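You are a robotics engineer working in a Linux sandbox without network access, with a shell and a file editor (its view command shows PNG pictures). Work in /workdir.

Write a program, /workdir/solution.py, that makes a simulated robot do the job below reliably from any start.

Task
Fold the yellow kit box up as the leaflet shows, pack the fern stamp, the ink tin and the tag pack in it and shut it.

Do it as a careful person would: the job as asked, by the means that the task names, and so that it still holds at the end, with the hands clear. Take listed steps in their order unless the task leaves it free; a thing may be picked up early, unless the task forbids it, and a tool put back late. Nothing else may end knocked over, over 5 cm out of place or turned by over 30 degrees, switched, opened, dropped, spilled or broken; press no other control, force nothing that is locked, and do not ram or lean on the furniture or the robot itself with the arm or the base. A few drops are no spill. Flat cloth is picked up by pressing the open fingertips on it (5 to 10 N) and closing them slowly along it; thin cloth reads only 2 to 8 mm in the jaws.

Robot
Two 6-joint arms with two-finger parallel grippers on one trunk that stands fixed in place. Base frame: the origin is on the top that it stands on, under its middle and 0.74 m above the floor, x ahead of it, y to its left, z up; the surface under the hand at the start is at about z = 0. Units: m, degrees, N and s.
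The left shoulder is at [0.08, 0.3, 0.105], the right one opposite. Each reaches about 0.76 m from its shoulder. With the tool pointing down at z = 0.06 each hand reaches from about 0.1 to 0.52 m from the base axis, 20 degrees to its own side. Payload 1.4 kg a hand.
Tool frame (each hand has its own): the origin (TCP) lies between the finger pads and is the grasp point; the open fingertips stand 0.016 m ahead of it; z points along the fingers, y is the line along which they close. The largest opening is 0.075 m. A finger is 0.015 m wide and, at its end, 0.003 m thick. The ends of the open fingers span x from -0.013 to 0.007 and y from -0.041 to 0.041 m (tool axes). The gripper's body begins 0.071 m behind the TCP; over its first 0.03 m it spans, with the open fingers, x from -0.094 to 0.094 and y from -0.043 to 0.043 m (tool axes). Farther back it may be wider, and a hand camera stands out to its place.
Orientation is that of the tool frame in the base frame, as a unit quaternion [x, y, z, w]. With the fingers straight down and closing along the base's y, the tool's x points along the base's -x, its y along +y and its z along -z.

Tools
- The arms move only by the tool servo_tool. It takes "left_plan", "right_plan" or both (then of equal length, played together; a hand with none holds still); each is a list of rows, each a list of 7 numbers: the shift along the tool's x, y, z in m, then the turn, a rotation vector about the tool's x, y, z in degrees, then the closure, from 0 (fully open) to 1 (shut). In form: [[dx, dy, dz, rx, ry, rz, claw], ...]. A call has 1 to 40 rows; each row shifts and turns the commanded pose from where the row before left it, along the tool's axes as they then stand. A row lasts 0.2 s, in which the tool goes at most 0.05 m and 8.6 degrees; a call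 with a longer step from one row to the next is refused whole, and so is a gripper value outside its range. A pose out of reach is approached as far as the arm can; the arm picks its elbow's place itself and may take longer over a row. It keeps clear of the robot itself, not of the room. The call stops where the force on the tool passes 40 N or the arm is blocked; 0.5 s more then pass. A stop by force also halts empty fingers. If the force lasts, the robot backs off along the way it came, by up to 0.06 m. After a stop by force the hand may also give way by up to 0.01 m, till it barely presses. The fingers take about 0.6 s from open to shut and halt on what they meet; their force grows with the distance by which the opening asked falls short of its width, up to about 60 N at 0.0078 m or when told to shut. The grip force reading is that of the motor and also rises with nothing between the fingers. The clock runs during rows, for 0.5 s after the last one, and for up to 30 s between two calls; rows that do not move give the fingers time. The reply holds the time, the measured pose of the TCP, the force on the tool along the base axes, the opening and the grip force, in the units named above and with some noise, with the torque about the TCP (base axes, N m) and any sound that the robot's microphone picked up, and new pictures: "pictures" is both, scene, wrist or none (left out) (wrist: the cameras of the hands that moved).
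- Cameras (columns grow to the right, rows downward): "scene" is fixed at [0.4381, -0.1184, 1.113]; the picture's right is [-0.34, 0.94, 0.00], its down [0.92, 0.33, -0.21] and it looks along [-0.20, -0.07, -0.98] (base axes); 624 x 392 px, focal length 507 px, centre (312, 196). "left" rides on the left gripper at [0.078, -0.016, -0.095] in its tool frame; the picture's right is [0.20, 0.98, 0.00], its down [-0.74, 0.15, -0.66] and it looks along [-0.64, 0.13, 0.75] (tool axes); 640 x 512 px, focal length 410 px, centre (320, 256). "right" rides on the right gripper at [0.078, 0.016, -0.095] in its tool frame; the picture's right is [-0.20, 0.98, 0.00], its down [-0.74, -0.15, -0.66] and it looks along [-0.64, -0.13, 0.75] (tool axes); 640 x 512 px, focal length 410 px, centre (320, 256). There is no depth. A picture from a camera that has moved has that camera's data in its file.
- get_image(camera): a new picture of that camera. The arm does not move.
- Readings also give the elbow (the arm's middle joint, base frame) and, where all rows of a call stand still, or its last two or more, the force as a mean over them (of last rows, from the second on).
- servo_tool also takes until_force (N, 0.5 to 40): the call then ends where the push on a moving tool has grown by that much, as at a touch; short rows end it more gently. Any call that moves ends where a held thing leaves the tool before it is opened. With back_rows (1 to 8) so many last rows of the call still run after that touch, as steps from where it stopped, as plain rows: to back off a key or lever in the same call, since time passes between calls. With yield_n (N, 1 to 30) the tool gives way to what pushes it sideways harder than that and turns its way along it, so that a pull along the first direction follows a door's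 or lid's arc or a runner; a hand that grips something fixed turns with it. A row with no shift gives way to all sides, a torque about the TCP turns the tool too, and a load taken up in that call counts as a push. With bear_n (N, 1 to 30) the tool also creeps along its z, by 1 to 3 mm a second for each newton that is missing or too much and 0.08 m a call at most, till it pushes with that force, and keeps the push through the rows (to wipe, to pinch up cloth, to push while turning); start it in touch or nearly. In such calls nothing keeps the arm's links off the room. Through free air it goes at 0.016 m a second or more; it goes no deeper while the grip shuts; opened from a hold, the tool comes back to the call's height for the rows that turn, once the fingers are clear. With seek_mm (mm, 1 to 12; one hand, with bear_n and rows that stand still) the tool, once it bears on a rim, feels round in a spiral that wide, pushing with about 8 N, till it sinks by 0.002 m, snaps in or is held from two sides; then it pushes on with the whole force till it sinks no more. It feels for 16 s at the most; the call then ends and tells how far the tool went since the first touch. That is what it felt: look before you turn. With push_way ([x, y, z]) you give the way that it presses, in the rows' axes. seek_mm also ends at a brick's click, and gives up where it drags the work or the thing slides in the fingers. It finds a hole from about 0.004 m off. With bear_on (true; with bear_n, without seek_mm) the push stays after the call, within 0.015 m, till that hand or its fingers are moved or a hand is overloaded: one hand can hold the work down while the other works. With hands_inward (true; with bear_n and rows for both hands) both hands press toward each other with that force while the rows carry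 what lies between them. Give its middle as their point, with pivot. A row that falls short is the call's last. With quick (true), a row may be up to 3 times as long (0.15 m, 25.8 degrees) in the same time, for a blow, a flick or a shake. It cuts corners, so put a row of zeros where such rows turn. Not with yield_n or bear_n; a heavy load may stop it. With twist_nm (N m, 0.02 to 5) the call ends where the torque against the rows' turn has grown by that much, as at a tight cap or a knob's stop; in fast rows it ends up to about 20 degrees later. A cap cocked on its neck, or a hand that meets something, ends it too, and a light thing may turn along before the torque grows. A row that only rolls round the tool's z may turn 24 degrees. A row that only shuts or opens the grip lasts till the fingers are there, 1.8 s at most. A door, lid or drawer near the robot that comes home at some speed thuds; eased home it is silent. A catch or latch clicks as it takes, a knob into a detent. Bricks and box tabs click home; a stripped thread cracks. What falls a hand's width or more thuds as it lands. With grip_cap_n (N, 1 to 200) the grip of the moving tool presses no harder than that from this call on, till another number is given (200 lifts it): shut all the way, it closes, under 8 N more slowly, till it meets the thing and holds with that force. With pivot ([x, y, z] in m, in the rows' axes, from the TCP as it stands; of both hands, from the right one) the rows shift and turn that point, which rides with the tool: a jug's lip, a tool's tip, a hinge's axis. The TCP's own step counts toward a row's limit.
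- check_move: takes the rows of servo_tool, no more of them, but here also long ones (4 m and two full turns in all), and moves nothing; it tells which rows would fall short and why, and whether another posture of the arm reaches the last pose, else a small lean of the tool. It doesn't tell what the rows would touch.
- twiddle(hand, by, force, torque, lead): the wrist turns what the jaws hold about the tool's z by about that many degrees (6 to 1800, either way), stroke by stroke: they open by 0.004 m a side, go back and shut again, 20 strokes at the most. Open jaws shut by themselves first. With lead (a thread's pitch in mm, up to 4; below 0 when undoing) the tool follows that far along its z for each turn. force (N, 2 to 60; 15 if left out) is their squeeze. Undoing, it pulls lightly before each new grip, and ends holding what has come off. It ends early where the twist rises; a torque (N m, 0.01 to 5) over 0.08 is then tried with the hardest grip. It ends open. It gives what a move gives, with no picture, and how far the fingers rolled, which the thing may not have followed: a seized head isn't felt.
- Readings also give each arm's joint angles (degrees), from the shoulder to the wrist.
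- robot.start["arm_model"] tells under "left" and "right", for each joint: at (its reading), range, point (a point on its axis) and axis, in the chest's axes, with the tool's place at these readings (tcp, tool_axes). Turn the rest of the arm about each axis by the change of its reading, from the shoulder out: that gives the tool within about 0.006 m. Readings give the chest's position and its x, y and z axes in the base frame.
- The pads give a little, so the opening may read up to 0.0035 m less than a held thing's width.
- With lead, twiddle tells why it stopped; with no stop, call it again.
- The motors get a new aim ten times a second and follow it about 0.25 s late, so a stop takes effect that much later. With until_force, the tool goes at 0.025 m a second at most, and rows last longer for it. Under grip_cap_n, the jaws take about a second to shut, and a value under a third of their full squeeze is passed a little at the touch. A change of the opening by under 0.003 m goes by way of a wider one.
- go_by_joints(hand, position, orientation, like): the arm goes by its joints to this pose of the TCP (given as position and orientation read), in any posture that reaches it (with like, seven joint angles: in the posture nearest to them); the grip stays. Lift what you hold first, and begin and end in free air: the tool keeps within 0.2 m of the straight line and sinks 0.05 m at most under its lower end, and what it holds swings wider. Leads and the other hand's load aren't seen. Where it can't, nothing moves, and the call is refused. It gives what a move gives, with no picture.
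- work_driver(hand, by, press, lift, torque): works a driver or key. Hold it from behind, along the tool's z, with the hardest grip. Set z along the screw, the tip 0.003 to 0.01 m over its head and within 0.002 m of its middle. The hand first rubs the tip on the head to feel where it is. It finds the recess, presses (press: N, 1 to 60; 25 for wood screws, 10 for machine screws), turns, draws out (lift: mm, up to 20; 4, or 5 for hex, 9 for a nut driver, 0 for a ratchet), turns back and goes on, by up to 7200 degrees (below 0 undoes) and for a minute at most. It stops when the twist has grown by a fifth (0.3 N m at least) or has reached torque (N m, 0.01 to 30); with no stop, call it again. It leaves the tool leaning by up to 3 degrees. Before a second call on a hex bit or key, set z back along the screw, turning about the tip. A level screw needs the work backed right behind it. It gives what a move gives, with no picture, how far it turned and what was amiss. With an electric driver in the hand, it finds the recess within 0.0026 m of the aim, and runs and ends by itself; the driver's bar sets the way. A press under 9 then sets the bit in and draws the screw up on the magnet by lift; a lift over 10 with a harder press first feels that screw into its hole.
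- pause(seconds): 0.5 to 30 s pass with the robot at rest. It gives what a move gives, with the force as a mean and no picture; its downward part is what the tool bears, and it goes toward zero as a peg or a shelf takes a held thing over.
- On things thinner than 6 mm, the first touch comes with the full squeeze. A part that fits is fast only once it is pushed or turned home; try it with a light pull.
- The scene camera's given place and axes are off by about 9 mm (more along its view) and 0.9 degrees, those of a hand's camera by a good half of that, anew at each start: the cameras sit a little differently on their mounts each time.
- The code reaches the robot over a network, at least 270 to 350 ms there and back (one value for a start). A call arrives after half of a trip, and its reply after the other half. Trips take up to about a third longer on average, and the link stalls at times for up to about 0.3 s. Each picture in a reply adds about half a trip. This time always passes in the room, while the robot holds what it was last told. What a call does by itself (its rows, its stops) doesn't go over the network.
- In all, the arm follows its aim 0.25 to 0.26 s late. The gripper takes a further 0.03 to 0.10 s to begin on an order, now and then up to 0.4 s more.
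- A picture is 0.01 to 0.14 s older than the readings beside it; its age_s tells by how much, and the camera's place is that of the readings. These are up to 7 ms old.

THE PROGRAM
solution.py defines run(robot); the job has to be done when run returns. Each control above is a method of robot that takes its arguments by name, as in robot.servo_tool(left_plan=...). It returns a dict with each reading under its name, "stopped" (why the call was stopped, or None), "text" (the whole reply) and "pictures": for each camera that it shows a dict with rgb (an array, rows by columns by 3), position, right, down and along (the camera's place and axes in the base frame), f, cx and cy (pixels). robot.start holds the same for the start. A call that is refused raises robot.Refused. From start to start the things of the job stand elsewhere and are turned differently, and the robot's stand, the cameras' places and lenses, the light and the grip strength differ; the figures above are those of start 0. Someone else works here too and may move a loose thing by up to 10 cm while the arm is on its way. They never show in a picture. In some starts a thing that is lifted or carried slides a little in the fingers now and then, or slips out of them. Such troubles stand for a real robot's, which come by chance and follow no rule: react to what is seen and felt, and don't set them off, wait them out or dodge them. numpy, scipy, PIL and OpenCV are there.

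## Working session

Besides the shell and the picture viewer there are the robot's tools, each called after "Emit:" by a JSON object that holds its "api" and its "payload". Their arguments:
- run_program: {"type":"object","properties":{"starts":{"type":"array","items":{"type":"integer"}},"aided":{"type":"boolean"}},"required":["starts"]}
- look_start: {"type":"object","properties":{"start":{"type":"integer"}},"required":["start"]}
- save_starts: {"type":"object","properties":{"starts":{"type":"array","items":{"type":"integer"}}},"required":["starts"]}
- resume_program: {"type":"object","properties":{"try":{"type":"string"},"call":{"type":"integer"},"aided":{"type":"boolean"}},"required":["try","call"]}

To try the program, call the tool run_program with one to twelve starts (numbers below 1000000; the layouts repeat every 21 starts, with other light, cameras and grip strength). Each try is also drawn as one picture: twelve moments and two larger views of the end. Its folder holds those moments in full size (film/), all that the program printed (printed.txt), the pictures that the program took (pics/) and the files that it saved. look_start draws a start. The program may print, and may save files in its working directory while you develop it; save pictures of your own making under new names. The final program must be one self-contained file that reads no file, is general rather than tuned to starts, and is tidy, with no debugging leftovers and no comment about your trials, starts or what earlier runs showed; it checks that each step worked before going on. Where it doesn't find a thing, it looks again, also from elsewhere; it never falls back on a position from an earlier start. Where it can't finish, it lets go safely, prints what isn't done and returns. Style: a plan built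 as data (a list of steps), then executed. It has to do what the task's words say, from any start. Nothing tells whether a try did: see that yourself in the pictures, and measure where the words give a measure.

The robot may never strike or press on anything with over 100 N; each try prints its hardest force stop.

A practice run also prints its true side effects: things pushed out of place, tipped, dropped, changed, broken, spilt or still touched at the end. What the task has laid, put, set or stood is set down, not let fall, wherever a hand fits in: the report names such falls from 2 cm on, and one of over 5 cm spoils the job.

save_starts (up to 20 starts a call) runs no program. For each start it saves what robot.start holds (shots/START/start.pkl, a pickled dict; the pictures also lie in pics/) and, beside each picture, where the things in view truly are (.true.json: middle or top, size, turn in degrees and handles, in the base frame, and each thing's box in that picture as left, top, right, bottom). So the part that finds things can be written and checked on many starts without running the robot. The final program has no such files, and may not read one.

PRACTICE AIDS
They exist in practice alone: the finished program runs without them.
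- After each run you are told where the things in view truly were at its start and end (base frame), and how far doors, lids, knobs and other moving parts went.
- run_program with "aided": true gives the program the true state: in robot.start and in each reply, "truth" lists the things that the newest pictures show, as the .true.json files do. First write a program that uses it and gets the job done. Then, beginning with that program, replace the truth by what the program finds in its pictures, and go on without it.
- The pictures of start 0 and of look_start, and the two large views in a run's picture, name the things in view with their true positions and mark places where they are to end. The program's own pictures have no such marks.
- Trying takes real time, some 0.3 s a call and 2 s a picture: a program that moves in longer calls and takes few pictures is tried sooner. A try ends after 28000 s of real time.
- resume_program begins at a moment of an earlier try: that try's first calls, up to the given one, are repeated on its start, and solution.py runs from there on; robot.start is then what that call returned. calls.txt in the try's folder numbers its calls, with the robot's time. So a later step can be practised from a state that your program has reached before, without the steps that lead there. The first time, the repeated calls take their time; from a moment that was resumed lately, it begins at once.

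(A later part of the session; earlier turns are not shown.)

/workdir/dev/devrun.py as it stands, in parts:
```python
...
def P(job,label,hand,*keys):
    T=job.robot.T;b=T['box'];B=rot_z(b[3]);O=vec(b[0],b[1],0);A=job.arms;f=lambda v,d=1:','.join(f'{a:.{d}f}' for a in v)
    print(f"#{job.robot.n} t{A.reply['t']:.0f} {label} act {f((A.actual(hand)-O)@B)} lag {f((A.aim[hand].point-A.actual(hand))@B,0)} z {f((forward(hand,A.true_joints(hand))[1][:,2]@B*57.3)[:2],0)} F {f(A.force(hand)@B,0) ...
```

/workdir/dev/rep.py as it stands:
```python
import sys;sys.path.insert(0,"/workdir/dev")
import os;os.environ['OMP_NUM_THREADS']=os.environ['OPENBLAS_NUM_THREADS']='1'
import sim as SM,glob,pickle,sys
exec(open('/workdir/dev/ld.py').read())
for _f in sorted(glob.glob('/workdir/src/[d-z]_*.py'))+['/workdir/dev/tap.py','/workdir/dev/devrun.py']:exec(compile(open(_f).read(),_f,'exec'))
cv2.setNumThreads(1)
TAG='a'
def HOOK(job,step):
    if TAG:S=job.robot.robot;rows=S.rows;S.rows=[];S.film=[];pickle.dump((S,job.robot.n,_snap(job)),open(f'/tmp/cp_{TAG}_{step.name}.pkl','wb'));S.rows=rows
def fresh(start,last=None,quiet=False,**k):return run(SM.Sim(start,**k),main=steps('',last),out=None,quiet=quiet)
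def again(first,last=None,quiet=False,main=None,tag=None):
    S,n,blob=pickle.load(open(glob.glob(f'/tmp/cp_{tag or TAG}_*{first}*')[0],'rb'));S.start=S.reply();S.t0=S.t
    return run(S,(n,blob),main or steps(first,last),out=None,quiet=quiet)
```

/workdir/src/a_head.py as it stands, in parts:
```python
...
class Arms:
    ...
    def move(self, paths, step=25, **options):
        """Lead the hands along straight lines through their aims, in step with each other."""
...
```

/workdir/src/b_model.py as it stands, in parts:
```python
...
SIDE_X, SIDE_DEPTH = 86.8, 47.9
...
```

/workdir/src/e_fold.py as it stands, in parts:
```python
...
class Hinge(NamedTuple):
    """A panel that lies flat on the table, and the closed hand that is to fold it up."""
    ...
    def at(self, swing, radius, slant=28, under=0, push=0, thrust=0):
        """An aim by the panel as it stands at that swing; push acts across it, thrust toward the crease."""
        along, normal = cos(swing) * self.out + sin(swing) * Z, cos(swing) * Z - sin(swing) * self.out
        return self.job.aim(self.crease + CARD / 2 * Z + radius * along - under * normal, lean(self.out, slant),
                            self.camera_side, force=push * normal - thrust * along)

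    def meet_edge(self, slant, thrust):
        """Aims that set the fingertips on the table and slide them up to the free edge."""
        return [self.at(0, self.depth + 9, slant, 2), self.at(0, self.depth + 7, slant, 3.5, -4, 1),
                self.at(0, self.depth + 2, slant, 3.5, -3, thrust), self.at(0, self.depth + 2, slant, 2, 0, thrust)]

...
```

```bash
cd /workdir; cat src/e_fold.py src/z_plan.py
```

```text
# ---------------------------------------------------------------- folding

class Hinge(NamedTuple):
    """A panel that lies flat on the table, and the closed hand that is to fold it up."""
    job: Job
    hand: str
    crease: np.ndarray
    out: np.ndarray         # from the crease to the panel's free edge
    depth: float
    camera_side: np.ndarray

    def at(self, swing, radius, slant=28, under=0, push=0, thrust=0):
        """An aim by the panel as it stands at that swing; push acts across it, thrust toward the crease."""
        along, normal = cos(swing) * self.out + sin(swing) * Z, cos(swing) * Z - sin(swing) * self.out
        return self.job.aim(self.crease + CARD / 2 * Z + radius * along - under * normal, lean(self.out, slant),
                            self.camera_side, force=push * normal - thrust * along)

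    def meet_edge(self, slant, thrust):
        """Aims that set the fingertips on the table and slide them up to the free edge."""
        return [self.at(0, self.depth + 9, slant, 2), self.at(0, self.depth + 7, slant, 3.5, -4, 1),
                self.at(0, self.depth + 2, slant, 3.5, -3, thrust), self.at(0, self.depth + 2, slant, 2, 0, thrust)]

    def lift_edge(self, thrust=5):
        """Rub the cut edge up from the table, so that it stays high enough to get under."""
        arms, hand, depth = self.job.arms, self.hand, self.depth
        arms.swing({hand: self.at(0, depth + 9, 0, -65)})
        for _ in range(4):
            self.job.glance(hand)
            arms.move({hand: self.at(0, depth + 9, -8, -9)})
            arms.settle([hand])
            arms.move({hand: self.meet_edge(-8, thrust) + [
                self.at(a, depth + 2, -8 - a / 2, 1, a / 25, thrust) for a in np.linspace(7, 28, 4)]}, step=8)
            arms.wait(2)
            slipped = (arms.aim[hand].point - arms.actual(hand)) @ self.job.axes @ self.out > 14
            arms.move({hand: [self.at(25, depth + 6, -15), self.at(25, depth + 22, 0)]}, step=14)
            if not slipped:
                return
            arms.move({hand: self.at(0, depth + 9, 0, -65)})

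    def fold(self, angle, push):
        """Get under the panel, bring it up and over, and hold it there to set."""
        arms, radius = self.job.arms, self.depth - 14
        arms.move({self.hand: self.at(0, self.depth + 12, under=-8)})
        arms.move({self.hand: self.meet_edge(28, 3.5) + [
            self.at(a, radius, under=min(4, a / 15), push=push * (a / angle) ** 1.5)
            for a in np.linspace(15, angle, 9)]}, step=8)
        arms.wait(5)
        arms.move({self.hand: [self.at(a, radius, under=4, push=push * max(0, a - 90) / (angle - 90))
                               for a in np.linspace(angle, 55, 5)] + [self.at(55, self.depth + 45)]}, step=14)


def hold_down(job, hand, spot, pointing, camera_side, opening, press=16):
    """Pin the base to the table; gives the way by which the hand is to leave."""
    def above(height, force=0):
        point = vec(*spot, CARD + min(height, 20)) - pointing * max(0, height - 20)
        return job.aim(point, pointing, camera_side, opening, force=-force * Z)

    job.arms.swing({hand: above(90)})
    job.glance(hand)
    job.arms.move({hand: above(12)})
    job.arms.settle([hand], 2.5)
    give = np.linalg.norm(forward(hand, above(0, press).joints(hand))[0] - above(0).tcp)
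    job.arms.move({hand: [above(4), above(-2), above(0, press * min(1, MOST_GIVE / give))]})
    return {hand: [above(0), above(20), above(90)]}


def hold_from_afar(job, hand):
    """Pin the base with a hand that leans toward its shoulder, clear of the other arm."""
    spot = vec(-34, 48, 0)
    home = job.axes.T @ (arm_base(hand) - job.point(spot)) * (1, 1, 0)
    slant = np.interp(np.linalg.norm(home), (300, 460), (15, 43))
    return hold_down(job, hand, spot[:2], lean(home - 200 * X * (slant < 25), slant), rot_z(-20) @ home, 0, 22)


def hold_from_side(job, hand):
    out = SIGN[hand] * X
    return hold_down(job, hand, 55 * out[:2], lean(out, 20), out, 60, 20)


def fold_side(job, attempt, side, hold):
    helper, name, out = OTHER[side], side + " side", SIGN[side] * X
    hinge = Hinge(job, side, SIDE_X * out, out, SIDE_DEPTH, -Y)
    job.arms.swing({side: hinge.at(0, SIDE_DEPTH + 15, 0, -70)})
    away = hold(job, helper)
    hinge.lift_edge()
    hinge.fold(137, 7 + attempt / 2)
    job.arms.move(away)
    job.stand_back([helper])
    job.inspect({name: 78}, [sweep(name, range(0, 100, 4))])


def fold_ear(job, side, end, angle):
    """Lead an ear round with the inner finger, then squeeze it against its side wall to set."""
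    arms, sign = job.arms, SIGN[side]
    wall = rot_y(sign * (90 - job.folds[side + " side"]))

    def on_arc(swing, height=29, push=0, opening=None):
        normal = vec(-sign * cos(swing), -end * sin(swing), 0)
        point = vec(-sign * 33 * sin(swing), end * (EAR_Y + 33 * cos(swing)), height) \
            - normal * np.interp(swing, (0, 60, 110, 150), (6, 11, 11, 6))
        opening = opening or np.interp(swing, (60, 105), (OPEN, 2 - sign * point[0]))
        return job.aim(wall @ point + sign * SIDE_X * X, wall @ lean(-Y, 15), -Y, opening, -sign * X,
                       push * wall @ normal)

    arms.swing({side: on_arc(-15, 75)})
    job.glance(side)
    arms.move({side: on_arc(-15)}, grip_cap_n=30)
    arms.settle([side])
    arms.move({side: [on_arc(a, push=np.interp(a, (0, 80, 130), (0, 1, 0))) for a in np.linspace(0, angle, 11)]},
              step=12)
    arms.wait(4)
    arms.move({side: [on_arc(125, opening=55), on_arc(100, opening=65), on_arc(80, opening=OPEN),
                      on_arc(80, 75, opening=OPEN)]}, step=18)


def fold_ears(job, attempt, side):
    ears = {f"{side} {name} ear": end for name, end in (("front", -1), ("back", 1))
            if job.folds[f"{side} {name} ear"] < EAR_SET}
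    away = hold_from_side(job, OTHER[side])
    for name, end in ears.items():
        fold_ear(job, side, end, 164 + 3 * end + 3 * attempt)
        job.tracker.expect_folds({name: 85})
    job.stand_back([side])
    job.arms.move(away)
    job.inspect({**dict.fromkeys(ears, 88), side + " side": job.folds[side + " side"]},
                [sweep(name, range(0, 120, 4)) for name in ears])


def at_front(job, y, z, back=30, opening=0, push=(0, 0), finger=Y, squeeze=False):
    """An aim for the right hand in the middle plane of the box, its jaws closing along the box's y."""
    return job.aim((5, y, z), rot_x(back) @ lean(X, 20), X, opening, finger, vec(0, *push), squeeze)


def hold_for_front(job):
    return hold_down(job, "left", (-35, 32), rot_x(-14) @ lean(-X, 28), -X, 0, 18)


def inspect_front(job, wall, roll):
    job.inspect({"front wall": wall, "inner wall": roll},
                [[{"front wall": a, "inner wall": b} for a in range(0, 91, 10) for b in range(0, 91, 10)]])


def raise_front_wall(job, attempt):
    """Lift the front strip by its edge, then push the wall itself upright."""
    arms, hand = job.arms, "right"
    away = hold_for_front(job)
    arms.swing({hand: at_front(job, -190, 70)})
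    job.glance(hand)
    arms.move({hand: at_front(job, -190, 9)})
    arms.settle([hand])
    arc = [at_front(job, FRONT_Y + 3 - radius * cos(a), radius * sin(a) - 10, push=(push * sin(a), push * cos(a)))
           for a, radius, push in ((10, 95, 0), (20, 93, .3), (35, 91, .5), (50, 90, 1), (65, 90, 1.3),
                                   (80, 89, 1.5), (92, 88, 1.6), (99, 86, 1.6))]
    arms.move({hand: [at_front(job, -184, 4)] + arc}, step=10)
    arms.wait(2)
    arms.move({hand: [at_front(job, -110, 72), at_front(job, -140, 50), at_front(job, -135, 22),
                      at_front(job, -112, 22, push=(1, 0)), at_front(job, -98, 30, 25, push=(2, 1)),
                      at_front(job, -78, 37, 20, push=(4, 0))]}, step=10)
    arms.wait(3)
    arms.move({hand: [at_front(job, -105, 32, 25), at_front(job, -135, 45, 25), at_front(job, -145, 120, 15)]})
    job.stand_back([hand])
    arms.move(away)
    inspect_front(job, 50, 19)


def roll_over(job, attempt):
    """Push the inner wall over the ears with the far finger, and pinch it home."""
    arms, hand = job.arms, "right"

    def astride(height, opening, back=0, squeeze=False):
        return at_front(job, -78, height, back, opening, (0, -3), -Y, squeeze)

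    away = hold_for_front(job)
    arms.swing({hand: at_front(job, -140, 120, 15, 60)})
    job.glance(hand)
    arms.move({hand: at_front(job, -135, 68, 25, 60)}, grip_cap_n=25)
    arms.settle([hand])
    arms.move({hand: [at_front(job, -85, 68, 25, 60, (1.5, 0)), at_front(job, -55, 68, 25, 60, (2, -1)),
                      at_front(job, -40, 57, 25, 56, (1.5, -2)), astride(37, 43, 20), astride(34, 38)]}, step=8)
    arms.heard = ""
    arms.move({hand: [astride(27, 31), astride(20, 22), astride(15, 15)]}, step=4)
    arms.move({hand: [astride(12, 9.5, squeeze=True)] * 4}, step=8)
    arms.wait(3)
    arms.move({hand: [at_front(job, -58, 12, 0, 31)] * 3 + [at_front(job, -58, 100, 0, 31)]})
    job.stand_back([hand])
    arms.move(away)
    inspect_front(job, 90, 90)


# ---------------------------------------------------------------- the plan

EAR_SET = 80


class Step(NamedTuple):
    name: str
    action: object          # action(job, attempt, *arguments)
    done: object            # done(job)
    arguments: tuple = ()
    tries: int = 3


def folded(angle, *names):
    return lambda job: all(job.folds[name] >= angle for name in names)


PLAN = [
    Step("find the flat box", find_blank, lambda job: job.obstacles is not None),
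    Step("fold the right side up", fold_side, folded(70, "right side"), ("right", hold_from_afar), 4),
    Step("turn the box to face the robot", turn_blank, lambda job: lies_at(job, WORK_X, 12)),
    Step("fold the left side up", fold_side, folded(70, "left side"), ("left", hold_from_side), 4),
    *(Step(f"fold the {side} ears in", fold_ears, folded(EAR_SET, side + " front ear", side + " back ear"), (side,))
      for side in SIGN),
    Step("fold the front wall up", raise_front_wall, folded(42, "front wall")),
    Step("roll the front wall over", roll_over, folded(80, "front wall", "inner wall"), tries=1),
]


def carry_out(job, step):
    for attempt in range(step.tries):
        if step.done(job):
            return True
        try:
            step.action(job, attempt, *step.arguments)
        except (Failure, job.robot.Refused) as failure:
            print(f"{step.name}: {failure}")
            job.let_go()
            job.inspect()
    return step.done(job)


def run(robot):
    job = Job(robot)
    for number, step in enumerate(PLAN):
        if not carry_out(job, step):
            print("Not done:", "; ".join(step.name for step in PLAN[number:]))
            return
```

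```bash
cd /workdir; cat dev/b.py dev/tap.py dev/devrun.py; cat o; ls dev runs | head -100
```

```text
# b.py [-r RUN CALL] [first [last]] | [-x exp.py]
import sys,pickle,glob
a=sys.argv[1:];src=''.join(open(f).read() for f in sorted(glob.glob('/workdir/src/*.py')))
if a[:1]!=['final']:
    src+=''.join(open('/workdir/dev/'+f).read() for f in('tap.py','devrun.py'))
    if a[:1]==['-r']:
        e=[e for e in pickle.load(open(glob.glob(f'/workdir/runs/{a[1]}*')[0]+'/log.pkl','rb')) if e['n']==int(a[2])][0];src+=f"RESUME=({e['n']},{e['keep']!r})\n";a=a[3:]
    src+=open('/workdir/dev/'+a[1]).read() if a[:1]==['-x'] else f"MAIN=steps(*{a!r})\n"
open('/workdir/solution.py','w').write(src);compile(src,'s','exec')
import sys,pickle,inspect
class Tap:
    "logs every call"
    def __init__(s,robot,n=0):
        s.robot=robot;s.start=robot.start;s.Refused=robot.Refused;s.n=n;s.log=[];s.T={};s.shown={};s.quiet=False;s.lastc={};s.keep=None;s.truth(s.start)
    def truth(s,r):
        o=''
        for t in sorted(r.get('truth',[]),key=lambda t:t['name']):
            n=t['name']
            if 'now' in t and 'yellow' in n:k=''.join(w[0] for w in n.split()[3:]).upper();v=np.array([t['now']]);s.T[k]=t['now']
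            elif n in('yellow kit box','fern stamp','ink tin','tag pack','goods board','yellow t-shirt'):k=n.split()[-1];v=s.T[k]=np.array([*np.array(t['centre'])*1000,t.get('yaw',0),t.get('tilt',0)])
            else:continue
            if k not in s.shown:s.shown[k]=v if len(v)>1 else v*0
            if np.abs(s.shown[k]-v).max()>1.4:o+=f" {k}={','.join(f'{a:.0f}' for a in v.round()+0)}";s.shown[k]=v
        return o
    def __getattr__(s,name):
        if name.startswith('__') or name=='robot':raise AttributeError(name)
        def call(**k):
            st=[f for f in inspect.stack(0)[1:] if f.function not in('_play','move','swing','wait','<module>','<listcomp>','shoot','<dictcomp>')];tag=st[0].function
            r=getattr(s.robot,name)(**k);s.n+=1;o=f"#{s.n} {tag} t{r.get('t',0):.0f}"
            for h in('left','right'):
                if h+'_plan' in k:o+=f" {h[0]}F{','.join(f'{a:.0f}' for a in np.round(r[h+'_contact_force'])+0)} w{r[h+'_width']*1000:.0f}"
            tr=s.truth(r);c={a:round(v) for a,v in r.get('contacts',{}).items() if any(p in a for p in('root','body','motor','rod','cam','wrist','fore','upper','mast','mount','shirt')) and a!='shirt-table'}
            c,s.lastc={a:v for a,v in c.items() if v>s.lastc.get(a,0)*1.5+1},c
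            snd=[l for l in r.get('text','').split('\n') if any(w in l.lower() for w in('sound','click','thud','heard'))]
            if not s.quiet and (tr or c or snd or r.get('stopped')):print(o,tr,c or '',r.get('stopped') or '',*snd)
            s.log.append(dict(n=s.n,tag=tag,r=r,T=dict(s.T),line=o,keep=s.keep and s.keep()));return r
        return call

import traceback,zlib
def _short(n):return {'flap':'LF','left wing':'LLW','right wing':'RLW'}.get(n) or ''.join(w[0] for w in n.split()).upper()
def _snap(job):
    cp=lambda o,*skip:{k:v for k,v in o.__dict__.items() if k not in skip}
    a=cp(job.arms,'robot','reply','heard');a['aim']={h:tuple(v) for h,v in a['aim'].items()};t=cp(job.tracker)
    for k in('mounts','given_mounts'):t[k]={h:tuple(v) for h,v in t[k].items()}
    return zlib.compress(pickle.dumps((cp(job,'robot','arms','tracker'),a,t,job.robot.T)))
def _restore(blob,robot):
    j,a,t,T=pickle.loads(zlib.decompress(blob));job=Job.__new__(Job);job.__dict__.update(j);job.robot=robot
    job.arms=Arms.__new__(Arms);job.arms.__dict__.update(a,robot=robot,heard='',aim={h:Aim(*v) for h,v in a['aim'].items()})
    job.tracker=Tracker.__new__(Tracker);job.tracker.__dict__.update(t,**{k:{h:Camera(*v) for h,v in t[k].items()} for k in('mounts','given_mounts')})
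    if robot:robot.T={**T,**robot.T};robot.shown={k:np.atleast_1d(v) for k,v in robot.T.items()};job.arms.reply=robot.start if 'left_position' in robot.start else robot.pause(seconds=.5)
    return job
_final_run=run;_update=Tracker.update;_carry=carry_out
def run(robot,resume=None,main=None,out='out.txt',quiet=False):
    resume=resume or globals().get('RESUME');main=main or globals().get('MAIN');so=sys.stdout
    if out:sys.stdout=open(out,'w')
    tap=Tap(robot,resume[0] if resume else 0);tap.quiet=quiet;job=_restore(resume[1],tap) if resume else Job(tap);tap.keep=lambda:_snap(job);fits=[]
    def update(s,shots,doubts=(),reach=50):
        f0=s.folds;sd=dict(zip(FOLDS,np.diag(s.cov)[s.ANGLES]**.5));fits.append(dict(n=tap.n,k=len(shots),keep=_snap(job),doubts=doubts,reach=reach))
        sh=_update(s,shots,doubts,reach);T=dict(tap.T);o=''
        if 'IW' in T and 'WT' in T:T['IW']=(T['IW']+T['WT'])/2
        e=wrap(s.pose-T['box'][[0,1,3]]) if 'box' in T else s.pose
        for n,v in s.folds.items():
            t=T.get(_short(n))
            if sd[n]>3 or (t is not None and abs(t-v)>4):o+=f" {_short(n)}~{v:.0f}"+(f"({t:.0f})" if t is not None and abs(t-v)>2 else '')
        if o or sh<.7 or ('box' in T and np.abs(e).max()>3) or ('box' not in T and len(shots)>2):print(f"   @{tap.n} see{len(shots)} {sh:.2f} {e[0]:.1f},{e[1]:.1f},{e[2]:.1f}{o}")
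        return sh
    Tracker.update=update
    def carry(job,step):
        if tap.log:tap.log[-1]['keep']=_snap(job)
        if 'HOOK' in globals():HOOK(job,step)
        print(f'== @{tap.n} {step.name}');return _carry(job,step)
    globals()['carry_out']=carry
    try:(main or steps())(job)
    except Exception:print(traceback.format_exc()[-700:])
    finally:
        if tap.log:tap.log[-1]['keep']=_snap(job)
        print(f'== @{tap.n} end t={job.arms.reply["t"]}')
        if out:pickle.dump(tap.log,open('log.pkl','wb'));pickle.dump(fits,open('fits.pkl','wb'));sys.stdout.close();sys.stdout=so
    return job
def steps(first='',last=None):
    def main(job):
        a=[first in s.name for s in PLAN].index(True)
        for s in PLAN[a:]:
            if not carry_out(job,s):print('NOT DONE',s.name);return False
            if last and last in s.name:break
        return True
    return main
def P(job,label,hand,*keys):
    T=job.robot.T;b=T['box'];B=rot_z(b[3]);O=vec(b[0],b[1],0);A=job.arms;f=lambda v,d=1:','.join(f'{a:.{d}f}' for a in v)
    print(f"#{job.robot.n} t{A.reply['t']:.0f} {label} act {f((A.actual(hand)-O)@B)} lag {f((A.aim[hand].point-A.actual(hand))@B,0)} z {f((forward(hand,A.true_joints(hand))[1][:,2]@B*57.3)[:2],0)} F {f(A.force(hand)@B,0)} w{A.opening(hand):.1f} g{A.reply[hand+'_grip_force']:.0f} box {f(b[[0,1,3]],0)}",*[f'{k}={T.get(k,0):.1f}' for k in keys])
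#!/bin/bash
cd /workdir; d=$(ls -d runs/* | tail -1); echo $d; tail -n +${1:-1} $d/out.txt | cut -c1-230; grep -v '^$' $d/printed.txt | tail -5 | cut -c1-300
dev:
b.py
c1.py
cal.pkl
cal.py
cl.py
d0.py
dbg.py
devrun.py
e1.py
e2.py
e3.py
e4.py
e5.py
e6.py
e7.py
e8.py
e9.py
ed.py
kin.py
ld.py
lg.py
lib0.py
lib1.py
mock.py
model.py
mont.py
refit.py
rep.py
show.py
sim.py
t.py
t2.py
t3.py
t4.py
t5.py
tap.py
tr.py
tx.py
vision.py
x1.py

runs:
003_start0
004_start6
005_start6
006_start6
007_start6
008_start6
009_start10
009_start6
010_start6
011_start6
012_start6
013_start6
014_start20
015_start20
016_start20
017_start20
018_start6
019_start6
020_start6
021_start6
022_start6
023_start6
024_start6
025_start6
026_start6
027_start6
027_start7
027_start9
028_start15
028_start9
029_start6
030_start12
030_start15
031_start12
031_start15
032_start12
033_start12
```

Emit:
{"api": "run_program", "payload": {"starts": [12,15], "aided": true}}

```text
start 12: the program ran to its end; ended at 426 s after 202 calls; force stops 0; side effects: none; picture: runs/034_start12/film.png
truly, at the start (base frame, m): yellow kit box middle [0.163, -0.112, 0.002], turned -1.0 degrees; fern stamp middle [0.371, -0.436, 0.015], turned 90.0 degrees; yellow kit box inside top [0.163, -0.11, 0.003], turned -1.0 degrees; ink tin middle [0.283, -0.436, 0.015], turned 90.0 degrees; tag pack middle [0.195, -0.435, 0.015], turned 90.0 degrees; orange t-shirt middle [0.272, -0.6, 0.03], its own corners (two of the hem, then the upper outer ends) [[0.243, -0.572, 0.001], [0.243, -0.592, 0.003], [0.291, -0.685, 0.001], [0.211, -0.532, 0.006]], the middle of its top edge [0.385, -0.558, 0.006], 21% lying open; yellow t-shirt middle [0.25, 0.234, 0.032], its own corners (two of the hem, then the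 upper outer ends) [[0.282, 0.212, 0.001], [0.282, 0.232, 0.003], [0.234, 0.324, 0.001], [0.314, 0.172, 0.006]], the middle of its top edge [0.138, 0.2, 0.004], 21% lying open; folded teal t-shirt middle [0.025, -0.625, 0.031], turned 91.0 degrees; baren knob middle [0.155, -0.78, 0.017], turned -90.0 degrees; folded teal t-shirt middle [0.015, -0.629, 0.01], turned 89.0 degrees; goods board middle [0.283, -0.436, 0.003], turned 90.0 degrees; yellow kit box right lid wing middle [0.265, 0.086, 0.002], turned to -0.0 degrees (shut 90.0, open 0.0); yellow kit box lid flap middle [0.166, 0.175, 0.003], turned to 0.0 degrees (shut 90.0, open 0.0); yellow kit box lid middle [0.165, 0.084, 0.002], turned to 0.4 degrees (shut 90.0, open 0.0); yellow kit box right back ear middle [0.274, -0.013, 0.002], turned to -0.0 degrees (shut 90.0, open 0.0); yellow kit box inner wall middle [0.161, -0.267, 0.002], turned to 0.0 degrees (shut 90.0, open 0.0)
truly, at the end (base frame, m): yellow kit box middle [0.163, -0.116, 0.002], turned -1.0 degrees; fern stamp middle [0.371, -0.436, 0.015], turned 90.0 degrees; yellow kit box inside top [0.163, -0.114, 0.003], turned -1.0 degrees; ink tin middle [0.283, -0.436, 0.015], turned 90.0 degrees; tag pack middle [0.195, -0.435, 0.015], turned 90.0 degrees; yellow kit box wall top middle [0.162, -0.244, 0.002], turned to -0.0 degrees (shut 90.0, open 0.0); yellow kit box inner wall middle [0.162, -0.271, 0.002], turned to -0.0 degrees (shut 90.0, open 0.0); yellow kit box front wall middle [0.162, -0.217, 0.002], turned to 0.0 degrees (shut 90.0, open 0.0); yellow kit box lid middle [0.166, 0.08, 0.003], turned to 0.3 degrees (shut 90.0, open 0.0); yellow kit box right lid wing middle [0.266, 0.082, 0.003], turned to -0.0 degrees (shut 90.0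, open 0.0); yellow kit box lid flap middle [0.167, 0.171, 0.004], turned to 0.1 degrees (shut 90.0, open 0.0); yellow kit box right front ear middle [0.273, -0.22, 0.002], turned to 0.0 degrees (shut 90.0, open 0.0); yellow kit box back wall middle [0.165, -0.015, 0.002], turned to 0.4 degrees (shut 90.0, open 0.0); yellow t-shirt middle [0.25, 0.234, 0.032], its own corners (two of the hem, then the upper outer ends) [[0.282, 0.212, 0.001], [0.282, 0.232, 0.003], [0.234, 0.324, 0.001], [0.314, 0.172, 0.006]], the middle of its top edge [0.138, 0.2, 0.004], 21% lying open; yellow kit box right back ear middle [0.275, -0.017, 0.002], turned to 0.2 degrees (shut 90.0, open 0.0); yellow kit box left front ear middle [0.052, -0.217, 0.002], turned to 0.1 degrees (shut 90.0, open 0.0)
truly, parts that move: yellow kit box right lid wing turns from 90 (shut) to 0 (open) degrees: -0 at the start, -0 to -0 on the way, -0 at the end; yellow kit box lid flap turns from 90 (shut) to 0 (open) degrees: 0 at the start, 0 to 0.1 on the way, 0.1 at the end; yellow kit box lid turns from 90 (shut) to 0 (open) degrees: 0.4 at the start, 0.3 to 0.4 on the way, 0.3 at the end; yellow kit box right back ear turns from 90 (shut) to 0 (open) degrees: -0 at the start, -0 to 0.2 on the way, 0.2 at the end; yellow kit box inner wall turns from 90 (shut) to 0 (open) degrees: 0 at the start, 0 to 0 on the way, -0 at the end; yellow kit box back wall turns from 90 (shut) to 0 (open) degrees: 0.2 at the start, 0.2 to 0.4 on the way, 0.4 at the end; yellow kit box right side turns from 90 (shut) to 0 (open) degrees: -0 at the start, -0 to 0.4 on the way, 0 at the end; yellow kit box left side turns from 90 (shut) to 0 (open) degrees: -0 at the start, -0 to 0.3 on the way, 0.3 at the end

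start 15: the program ran to its end; ended at 439 s after 202 calls; force stops 0; side effects: none; picture: runs/034_start15/film.png
truly, at the start (base frame, m): yellow kit box middle [0.24, -0.214, 0.002], turned 23.0 degrees; fern stamp middle [0.382, -0.492, 0.015], turned 89.0 degrees; yellow kit box inside top [0.239, -0.212, 0.003], turned 23.0 degrees; ink tin middle [0.294, -0.49, 0.015], turned 89.0 degrees; tag pack middle [0.206, -0.488, 0.015], turned 89.0 degrees; folded teal t-shirt middle [0.075, -0.675, 0.031], turned 91.0 degrees; orange t-shirt middle [0.325, -0.644, 0.032], its own corners (two of the hem, then the upper outer ends) [[0.293, -0.622, 0.001], [0.293, -0.642, 0.003], [0.341, -0.734, 0.001], [0.261, -0.582, 0.006]], the middle of its top edge [0.436, -0.61, 0.004], 21% lying open; folded teal t-shirt middle [0.065, -0.679, 0.01], turned 89.0 degrees; yellow t-shirt middle [0.3, 0.184, 0.032], its own corners (two of the hem, then the upper outer ends) [[0.332, 0.162, 0.001], [0.332, 0.182, 0.003], [0.284, 0.274, 0.001], [0.364, 0.122, 0.006]], the middle of its top edge [0.189, 0.15, 0.004], 21% lying open; goods board middle [0.294, -0.49, 0.003], turned 89.0 degrees; baren knob middle [0.205, -0.83, 0.017], turned -90.0 degrees; yellow kit box left front ear middle [0.178, -0.351, 0.002], turned to -0.0 degrees (shut 90.0, open 0.0); yellow kit box inner wall middle [0.3, -0.357, 0.002], turned to 0.0 degrees (shut 90.0, open 0.0); baren cover middle [0.175, -0.935, 0.011], turned 90.0 degrees; yellow kit box wall top middle [0.29, -0.332, 0.002], turned to -0.0 degrees (shut 90.0, open 0.0); yellow kit box right lid wing middle [0.255, 0.009, 0.002], turned to 0.0 degrees (shut 90.0, open 0.0)
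truly, at the end (base frame, m): yellow kit box middle [0.239, -0.22, 0.002], turned 22.0 degrees; fern stamp middle [0.382, -0.492, 0.015], turned 89.0 degrees; yellow kit box inside top [0.238, -0.219, 0.003], turned 22.0 degrees; ink tin middle [0.294, -0.49, 0.015], turned 89.0 degrees; tag pack middle [0.206, -0.488, 0.015], turned 89.0 degrees; yellow kit box left side middle [0.136, -0.262, 0.002], turned to 0.2 degrees (shut 90.0, open 0.0); yellow kit box left front ear middle [0.175, -0.357, 0.002], turned to 0.1 degrees (shut 90.0, open 0.0); yellow kit box right lid wing middle [0.257, 0.002, 0.002], turned to -0.0 degrees (shut 90.0, open 0.0); yellow kit box lid flap middle [0.131, 0.046, 0.002], turned to 0.0 degrees (shut 90.0, open 0.0); yellow kit box lid middle [0.165, -0.038, 0.002], turned to -0.1 degrees (shut 90.0, open 0.0); yellow kit box front wall middle [0.276, -0.314, 0.002], turned to 0.2 degrees (shut 90.0, open 0.0); yellow kit box wall top middle [0.287, -0.339, 0.002], turned to -0.0 degrees (shut 90.0, open 0.0); yellow t-shirt middle [0.3, 0.184, 0.032], its own corners (two of the hem, then the upper outer ends) [[0.332, 0.162, 0.001], [0.332, 0.182, 0.003], [0.284, 0.274, 0.001], [0.364, 0.122, 0.006]], the middle of its top edge [0.189, 0.15, 0.004], 21% lying open; yellow kit box inner wall middle [0.297, -0.364, 0.002], turned to -0.0 degrees (shut 90.0, open 0.0); yellow kit box left back ear middle [0.099, -0.169, 0.002], turned to 0.2 degrees (shut 90.0, open 0.0); yellow kit box right back ear middle [0.304, -0.086, 0.002], turned to 0.2 degrees (shut 90.0, open 0.0)
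truly, parts that move: yellow kit box left front ear turns from 90 (shut) to 0 (open) degrees: -0 at the start, -0 to 0.1 on the way, 0.1 at the end; yellow kit box inner wall turns from 90 (shut) to 0 (open) degrees: 0 at the start, 0 to 0 on the way, -0 at the end; yellow kit box wall top turns from 90 (shut) to 0 (open) degrees: -0 at the start, -0 to -0 on the way, -0 at the end; yellow kit box right lid wing turns from 90 (shut) to 0 (open) degrees: 0 at the start, 0 to 0 on the way, -0 at the end; yellow kit box back wall turns from 90 (shut) to 0 (open) degrees: -0 at the start, -0 to 0.1 on the way, 0.1 at the end; yellow kit box right side turns from 90 (shut) to 0 (open) degrees: 0 at the start, 0 to 0.1 on the way, 0 at the end; yellow kit box left side turns from 90 (shut) to 0 (open) degrees: 0 at the start, 0 to 0.2 on the way, 0.2 at the end; yellow kit box right back ear turns from 90 (shut) to 0 (open) degrees: 0 at the start, 0 to 0.2 on the way, 0.2 at the end
```

```bash
cd /workdir; cut -c1-160 runs/034_start12/out.txt | head -30; cat dev/lg.py; python3 dev/lg.py 034_start12 28 50; python3 dev/lg.py 034_start15 28 50; cat dev/e9.py; cat dev/x1.py
```

```text
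== @0 find the flat box
   @3 see1 0.84 4.3,-22.0,0.2
   @10 see3 0.92 -7.3,-3.8,0.3
   @19 see3 0.84 -5.2,-1.7,0.5
== @21 fold the right side up
   @24 see1 0.85 -6.7,-3.0,0.8
   @28 see1 0.86 -8.0,-3.8,0.7
   @34 see1 0.85 -8.8,-4.0,0.7
   @41 see1 0.84 -8.9,-4.5,0.8
   @47 see1 0.83 -8.9,-3.3,0.8
   @63 see3 0.93 -6.3,-1.3,0.1 RS~-2
   @66 see1 0.86 -9.2,-4.2,0.3
   @70 see1 0.84 -7.7,-1.7,0.5
   @79 see1 0.87 -7.7,-1.6,0.5
#82 lift_edge t171 rF1,1,0 w0  box=163,-114,2,-1,0  
   @86 see1 0.85 -7.8,-0.1,0.5
   @95 see1 0.86 -7.7,0.0,0.5
   @112 see3 0.93 -5.7,-1.0,0.2 RS~-2
   @115 see1 0.86 -9.1,-4.7,0.4
   @119 see1 0.84 -7.1,-0.4,0.5
   @125 see1 0.85 -7.5,0.1,0.5
   @131 see1 0.85 -7.4,0.3,0.5
   @137 see1 0.86 -7.1,0.3,0.5
   @153 see3 0.93 -5.1,-0.9,0.2 RS~-2
   @156 see1 0.86 -10.0,-5.2,0.1
#159 hold_down t339 lF-2,1,24 w0  box=163,-116,2,-1,0  
   @161 see1 0.84 -6.6,0.7,0.5
   @170 see1 0.87 -6.9,1.3,0.5
   @179 see1 0.93 -7.3,1.7,0.5
   @186 see1 0.85 -6.8,1.6,0.4
# lg.py RUN a b [keys]: per call readings, in the estimated box frame
exec(open('/workdir/dev/rep.py').read().replace('import sim as SM,','import '))
d=sorted(glob.glob(f'/workdir/runs/{sys.argv[1].replace("last","")}*'))[-1]
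L=pickle.load(open(d+'/log.pkl','rb'));f=lambda v,n=0:','.join(f'{a:.{n}f}' for a in np.round(v,n)+0)
for e in L:
    if int(sys.argv[2])<=e['n']<=int(sys.argv[3]) and 'left_position' in e['r']:
        j=_restore(e['keep'],None);A=j.arms;A.reply=e['r'];o=f"#{e['n']} {e['tag']}";B=j.axes;O=j.point(ZERO)
        for h in HANDS:
            if f' {h[0]}F' in e['line']:o+=f" |{h[0]} aim {f((A.aim[h].point-O)@B)} act {f((A.actual(h)-O)@B,1)} z {f((forward(h,A.true_joints(h))[1][:,2]@B*57.3)[:2])} F {f(A.force(h)@B)} w{A.opening(h):.1f} g{e['r'][h+'_grip_force']:.0f}"
        print(o,f(e['T']['box'][[0,1,3]]) if 'box' in e['T'] else '',*[f'{k}={e["T"].get(k,0):.0f}' for k in sys.argv[4:]])
#29 lift_edge |r aim 144,0,10 act 142.9,0.8,10.4 z 8,0 F 1,1,0 w0.0 g45 163,-113,-1
#30 lift_edge |r aim 131,0,24 act 107.5,-6.8,13.3 z 16,-1 F 0,1,0 w0.0 g46 163,-113,-1
#31 lift_edge 163,-113,-1
#32 lift_edge |r aim 150,0,31 act 149.5,0.7,31.1 z 0,0 F -2,0,-1 w0.0 g45 163,-113,-1
#33 lift_edge |r aim 144,0,66 act 141.7,1.0,65.6 z 0,0 F 0,-1,-1 w0.0 g46 163,-113,-1
#35 lift_edge |r aim 144,0,10 act 144.1,0.9,11.7 z 8,0 F 2,2,0 w0.0 g45 163,-113,-1
#36 settle |r aim 144,0,10 act 143.0,-0.3,9.3 z 8,0 F 1,0,0 w0.0 g46 163,-113,-1
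#37 lift_edge |r aim 131,0,24 act 107.2,-8.1,11.7 z 16,-1 F 2,1,0 w0.0 g46 163,-113,-1
#38 lift_edge 163,-113,-1
#39 lift_edge |r aim 150,0,31 act 149.8,-0.9,29.9 z 0,0 F 0,-1,-1 w0.0 g46 163,-113,-1
#40 lift_edge |r aim 144,0,66 act 142.4,0.8,64.8 z 0,0 F 0,0,-1 w0.0 g46 163,-113,-1
#42 lift_edge |r aim 144,0,10 act 143.8,0.0,10.4 z 8,0 F 2,1,0 w0.0 g46 163,-113,-1
#43 lift_edge |r aim 131,0,24 act 108.9,-6.0,12.0 z 16,-1 F 1,0,0 w0.0 g46 163,-113,-1
#44 lift_edge 163,-113,-1
#45 lift_edge |r aim 150,0,31 act 149.8,-0.8,29.3 z 0,0 F -1,-1,0 w0.0 g46 163,-113,-1
#46 lift_edge |r aim 144,0,66 act 143.9,-0.6,63.9 z 0,0 F 0,0,0 w0.0 g45 163,-113,-1
#48 lift_edge |r aim 144,0,10 act 144.1,0.3,9.2 z 8,0 F 1,2,0 w0.0 g46 163,-113,-1
#49 lift_edge |r aim 131,0,24 act 108.5,-6.5,11.1 z 16,-1 F 1,1,0 w0.0 g46 163,-113,-1
#50 lift_edge 163,-113,-1
#28 lift_edge |r aim 144,0,66 act 144.0,0.1,64.1 z 0,0 F 1,1,0 w0.0 g40 240,-215,23
#30 lift_edge |r aim 144,0,10 act 142.7,1.2,9.5 z 8,0 F 2,0,0 w0.0 g40 240,-215,23
#31 settle |r aim 144,0,10 act 142.7,0.8,9.5 z 8,0 F 0,-1,0 w0.0 g41 240,-215,23
#32 settle |r aim 144,0,10 act 142.5,0.4,9.6 z 8,0 F 0,-1,0 w0.0 g41 240,-215,23
#33 lift_edge |r aim 131,0,24 act 93.7,-6.2,6.7 z 13,-1 F 1,-1,0 w0.0 g40 240,-215,23
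#34 lift_edge 240,-215,23
#35 lift_edge |r aim 150,0,31 act 150.2,-2.3,32.4 z 0,0 F -1,0,-1 w0.0 g40 240,-215,23
#36 lift_edge |r aim 144,0,66 act 144.5,-2.8,67.5 z 0,0 F 0,0,0 w0.0 g40 240,-215,23
#38 lift_edge |r aim 144,0,10 act 143.7,-2.3,12.1 z 8,0 F 2,1,0 w0.0 g40 240,-215,23
#39 settle |r aim 144,0,10 act 143.6,0.3,11.1 z 8,0 F 1,0,0 w0.0 g40 240,-215,23
#40 lift_edge |r aim 131,0,24 act 96.2,-4.1,6.1 z 14,0 F 1,0,0 w0.0 g40 240,-215,23
#41 lift_edge 240,-215,23
#42 lift_edge |r aim 150,0,31 act 150.8,0.5,30.4 z 0,0 F -3,0,0 w0.0 g40 240,-215,23
#43 lift_edge |r aim 144,0,66 act 145.6,-0.3,65.2 z 0,0 F 0,-1,0 w0.0 g40 240,-215,23
#45 lift_edge |r aim 144,0,10 act 143.7,0.5,10.2 z 8,0 F 1,-1,0 w0.0 g40 240,-215,23
#46 lift_edge |r aim 131,0,24 act 97.5,-3.0,5.7 z 14,-1 F 1,0,0 w0.0 g40 240,-215,23
#47 lift_edge 240,-215,23
#48 lift_edge |r aim 150,0,31 act 150.6,1.6,31.4 z 0,0 F -3,0,-1 w0.0 g40 240,-215,23
#49 lift_edge |r aim 144,0,66 act 144.2,0.6,65.6 z 0,0 F 0,1,-1 w0.0 g40 240,-215,23
def MAIN(job):
    job.robot.quiet=True;A=job.arms;h='right'
    for sl,w,rock,F in((-6,0,0,6),(14,0,0,6),(7,40,0,4),(7,40,0,6),(7,40,.7,6),(7,40,.7,9)):
        def at(x,z,fx=0,fz=0,a=0):return job.aim((x,0,z),lean(X,sl-a*rock),-Y,w,X,force=vec(fx,0,fz))
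        A.move({h:[at(144,25),at(144,8),at(144,-1),at(142,-2,-1,-4),at(135,-2,-F,-4),at(135,-2,-F,-1)]},step=12);P(job,f'== {sl,w,rock,F}',h,'RS');o=''
        for a in(4,8,12,17,24,32,42):
            A.move({h:at(SIDE_X+48*cos(a),48*sin(a),-F*cos(a)-a/25*sin(a),-F*sin(a)+a/25*cos(a),a)},step=8);p=(A.actual(h)-job.point(ZERO))@job.axes;r=job.robot.T['RS']
            o+=f' [{p[0]:.0f},{p[2]:.1f} edge {48*sin(r):.1f}]'
            if r<a/3 and a>5:break
        print(o);A.move({h:at(144,30)},step=20)
def pry2(job, crease, out, depth, camera_side, keys, press=26, shut=5):
    arms, hand, inset = job.arms, "right", 15
    span = depth + inset + 8
    def rocked(angle, press, opening, height=0, inset=9):
        heel = vec(*crease, CARD + height) - out * inset
        return job.aim(heel, lean(-out, angle), camera_side, opening, -out, -press * Z)
    arms.swing({hand: rocked(-2, 0, span, 60, inset)})
    job.glance(hand)
    arms.move({hand: rocked(-2, 0, span, 12, inset)})
    arms.settle([hand])
    arms.move({hand: [rocked(-2, 0, span, 0, inset), rocked(-5, press, span, 0, inset)]}, step=10);P(job,'press',hand,*keys)
    w=depth+shut
    arms.aim[hand]=rocked(-5, press, w, 0, inset-(span-w)/2)
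    arms.move({hand: [rocked(a, press, w) for a in np.linspace(-5,-2,6)]});P(job,'close',hand,*keys)
    for a in (3,9,14,20,26,32,38):
        arms.move({hand: rocked(a, press, w)}, step=8);P(job,f'rock{a}',hand,*keys)
        if job.robot.T[keys[0]]<1 and a>5:break
    arms.move({hand: rocked(10, 16, w)}, step=10)
    arms.move({hand: [rocked(10, 6, 75)] * 3 + [rocked(10, 0, 75, 6), rocked(10, 0, 75, 35), rocked(0, 0, 75, 70)]}, step=20);P(job,'up',hand,*keys)
def MAIN(job):
    job.robot.quiet=True
    job.arms.swing({"left": job.watch("left").but(70 * Y)})
    pry2(job, (0, INNER_Y+4), -Y, INNER_DEPTH+4, X, ('IW','WT'))
    pry2(job, (SIDE_X, 0), X, SIDE_DEPTH, -Y, ('RS',))
    pry2(job, (-SIDE_X, 0), -X, SIDE_DEPTH, -Y, ('LS',), shut=1)
```

View /workdir/runs/034_start15/film.png

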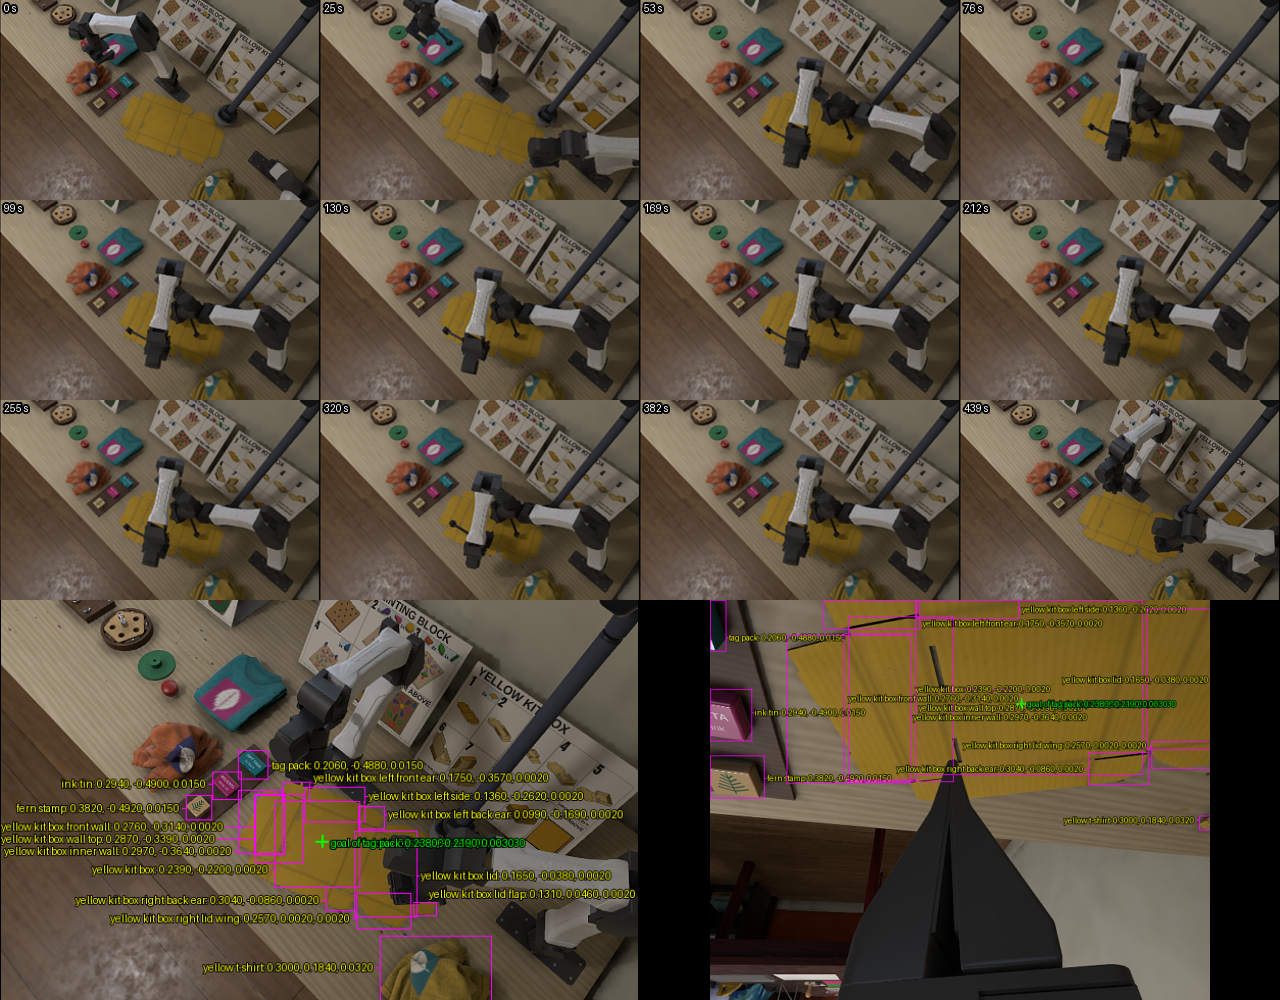

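```bash
cd /workdir; cat > dev/e10.py <<'E'
def MAIN(job):
    job.robot.quiet=True;A=job.arms;h='right'
    H=Hinge(job,h,SIDE_X*X,X,SIDE_DEPTH,-Y);d=H.depth
    for u in(-5,-2,0,2,4,6,8):
        A.move({h:H.at(0,d+9,-8,u)},step=8);P(job,f'down{1.4-u:.1f}',h)
    A.move({h:H.at(0,d+9,-8,-9)},step=8)
    for a in H.meet_edge(-8,5)+[H.at(a,d+2,-8-a/2,1,a/25,5) for a in(3,7,10,14,21,28)]:
        A.move({h:a},step=8);P(job,'m',h,'RS')
E
python3 dev/b.py -r 034_start15 32 -x e10.py
```

```text
(no output)
```

Emit:
{"api": "resume_program", "payload": {"try": "034_start15", "call": 32, "aided": true}}

```text
start 15: the program ran to its end; ended at 85 s after 18 calls; force stops 0; side effects: kit box is still touched; picture: runs/035_start15/film.png
truly, at the start (base frame, m): yellow kit box middle [0.24, -0.214, 0.002], turned 23.0 degrees; fern stamp middle [0.382, -0.492, 0.015], turned 89.0 degrees; yellow kit box inside top [0.239, -0.212, 0.003], turned 23.0 degrees; ink tin middle [0.294, -0.49, 0.015], turned 89.0 degrees; tag pack middle [0.206, -0.488, 0.015], turned 89.0 degrees; folded teal t-shirt middle [0.075, -0.675, 0.031], turned 91.0 degrees; orange t-shirt middle [0.325, -0.644, 0.032], its own corners (two of the hem, then the upper outer ends) [[0.293, -0.622, 0.001], [0.293, -0.642, 0.003], [0.341, -0.734, 0.001], [0.261, -0.582, 0.006]], the middle of its top edge [0.436, -0.61, 0.004], 21% lying open; folded teal t-shirt middle [0.065, -0.679, 0.01], turned 89.0 degrees; yellow t-shirt middle [0.3, 0.184, 0.032], its own corners (two of the hem, then the upper outer ends) [[0.332, 0.162, 0.001], [0.332, 0.182, 0.003], [0.284, 0.274, 0.001], [0.364, 0.122, 0.006]], the middle of its top edge [0.189, 0.15, 0.004], 21% lying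 open; goods board middle [0.294, -0.49, 0.003], turned 89.0 degrees; baren knob middle [0.205, -0.83, 0.017], turned -90.0 degrees; yellow kit box left front ear middle [0.178, -0.351, 0.002], turned to -0.0 degrees (shut 90.0, open 0.0); yellow kit box inner wall middle [0.3, -0.357, 0.002], turned to 0.0 degrees (shut 90.0, open 0.0); baren cover middle [0.175, -0.935, 0.011], turned 90.0 degrees; yellow kit box wall top middle [0.29, -0.332, 0.002], turned to -0.0 degrees (shut 90.0, open 0.0); yellow kit box right lid wing middle [0.255, 0.009, 0.002], turned to 0.0 degrees (shut 90.0, open 0.0)
truly, at the end (base frame, m): yellow kit box middle [0.24, -0.215, 0.002], turned 23.0 degrees; fern stamp middle [0.382, -0.492, 0.015], turned 89.0 degrees; ink tin middle [0.294, -0.49, 0.015], turned 89.0 degrees; tag pack middle [0.206, -0.488, 0.015], turned 89.0 degrees; yellow kit box right side middle [0.342, -0.173, 0.002], turned to 0.0 degrees (shut 90.0, open 0.0); yellow kit box back wall middle [0.201, -0.122, 0.002], turned to 0.1 degrees (shut 90.0, open 0.0); yellow kit box left side middle [0.137, -0.258, 0.002], turned to 0.1 degrees (shut 90.0, open 0.0); yellow kit box right front ear middle [0.381, -0.267, 0.002], turned to -0.0 degrees (shut 90.0, open 0.0); yellow kit box right back ear middle [0.303, -0.08, 0.002], turned to 0.1 degrees (shut 90.0, open 0.0); yellow kit box front wall middle [0.278, -0.308, 0.002], turned to -0.0 degrees (shut 90.0, open 0.0); yellow kit box lid middle [0.164, -0.034, 0.002], turned to -0.1 degrees (shut 90.0, open 0.0); yellow kit box wall top middle [0.289, -0.334, 0.002], turned to -0.0 degrees (shut 90.0, open 0.0); yellow kit box left front ear middle [0.177, -0.352, 0.002], turned to -0.0 degrees (shut 90.0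, open 0.0); yellow kit box inner wall middle [0.299, -0.358, 0.002], turned to -0.0 degrees (shut 90.0, open 0.0); yellow kit box right lid wing middle [0.255, 0.007, 0.002], turned to -0.0 degrees (shut 90.0, open 0.0); yellow kit box lid flap middle [0.129, 0.05, 0.002], turned to -0.0 degrees (shut 90.0, open 0.0)
truly, parts that move: yellow kit box left front ear turns from 90 (shut) to 0 (open) degrees: -0 at the start, -0 to -0 on the way, -0 at the end; yellow kit box inner wall turns from 90 (shut) to 0 (open) degrees: 0 at the start, 0 to 0 on the way, -0 at the end; yellow kit box wall top turns from 90 (shut) to 0 (open) degrees: -0 at the start, -0 to -0 on the way, -0 at the end; yellow kit box right lid wing turns from 90 (shut) to 0 (open) degrees: 0 at the start, 0 to 0 on the way, -0 at the end; yellow kit box back wall turns from 90 (shut) to 0 (open) degrees: -0 at the start, -0 to 0.1 on the way, 0.1 at the end; yellow kit box right side turns from 90 (shut) to 0 (open) degrees: 0 at the start, 0 to 10.3 on the way, 0 at the end; yellow kit box left side turns from 90 (shut) to 0 (open) degrees: 0 at the start, 0 to 0.1 on the way, 0.1 at the end; yellow kit box right back ear turns from 90 (shut) to 0 (open) degrees: 0 at the start, 0 to 0.1 on the way, 0.1 at the end
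```

```bash
cd /workdir; ./o
```

```text
runs/035_start15
#33 t65 down6.4 act 145.0,2.1,9.1 lag -2,0,-3 z 8,0 F -1,0,0 w0.0 g40 box 240,-215,23
#34 t66 down3.4 act 143.7,2.0,4.4 lag -1,0,-1 z 8,0 F 0,0,0 w0.0 g40 box 240,-215,23
#35 t67 down1.4 act 143.5,2.2,2.3 lag -0,-0,-1 z 8,0 F -1,-0,0 w0.0 g40 box 240,-215,23
#36 t68 down-0.6 act 143.9,1.7,0.9 lag -1,0,-1 z 8,0 F -0,-0,1 w0.0 g40 box 240,-215,23
#37 t69 down-2.6 act 143.9,1.9,-0.6 lag -1,0,-2 z 8,0 F 0,1,4 w0.0 g40 box 240,-215,23
#38 t70 down-4.6 act 143.9,1.9,-0.6 lag -1,0,-4 z 8,0 F -0,1,4 w0.0 g40 box 240,-215,23
#39 t71 down-6.6 act 143.9,1.9,-0.7 lag -1,0,-6 z 8,0 F -0,2,5 w0.0 g40 box 240,-215,23
#41 t74 m act 143.5,1.5,1.7 lag -0,1,-2 z 8,0 F 1,-0,1 w0.0 g40 box 240,-215,23 RS=0.0
#42 t75 m act 139.8,2.3,-1.2 lag 1,-0,-1 z 7,0 F 1,1,6 w0.0 g40 box 240,-215,23 RS=0.0
#43 t77 m act 134.1,2.9,-1.3 lag 2,-1,-1 z 8,1 F 5,0,3 w0.0 g40 box 240,-215,23 RS=0.0
#44 t78 m act 134.7,2.1,-0.1 lag 1,-0,-1 z 8,0 F 4,-0,-0 w0.0 g40 box 240,-215,23 RS=0.7
#45 t80 m act 134.5,2.3,1.7 lag 2,-0,1 z 9,0 F 5,0,-0 w0.0 g39 box 240,-215,23 RS=2.8
#46 t80 m act 134.2,2.5,3.9 lag 2,-0,3 z 11,1 F 5,-0,-1 w0.0 g40 box 240,-215,23 RS=5.3
#47 t82 m act 134.0,2.2,5.6 lag 1,-0,3 z 12,1 F 6,0,-1 w0.0 g40 box 240,-215,23 RS=7.4
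#48 t83 m act 133.4,2.0,8.1 lag 1,0,4 z 14,1 F 6,-1,-2 w0.0 g40 box 240,-215,23 RS=10.3
#49 t84 m act 100.6,-3.8,3.6 lag 32,6,15 z 11,-0 F 1,-0,0 w0.0 g40 box 240,-215,23 RS=0.0
#50 t85 m act 92.6,-4.8,6.8 lag 38,7,17 z 13,-0 F -0,1,-0 w0.0 g40 box 240,-215,23 RS=0.0
== @50 end t=84.8
```

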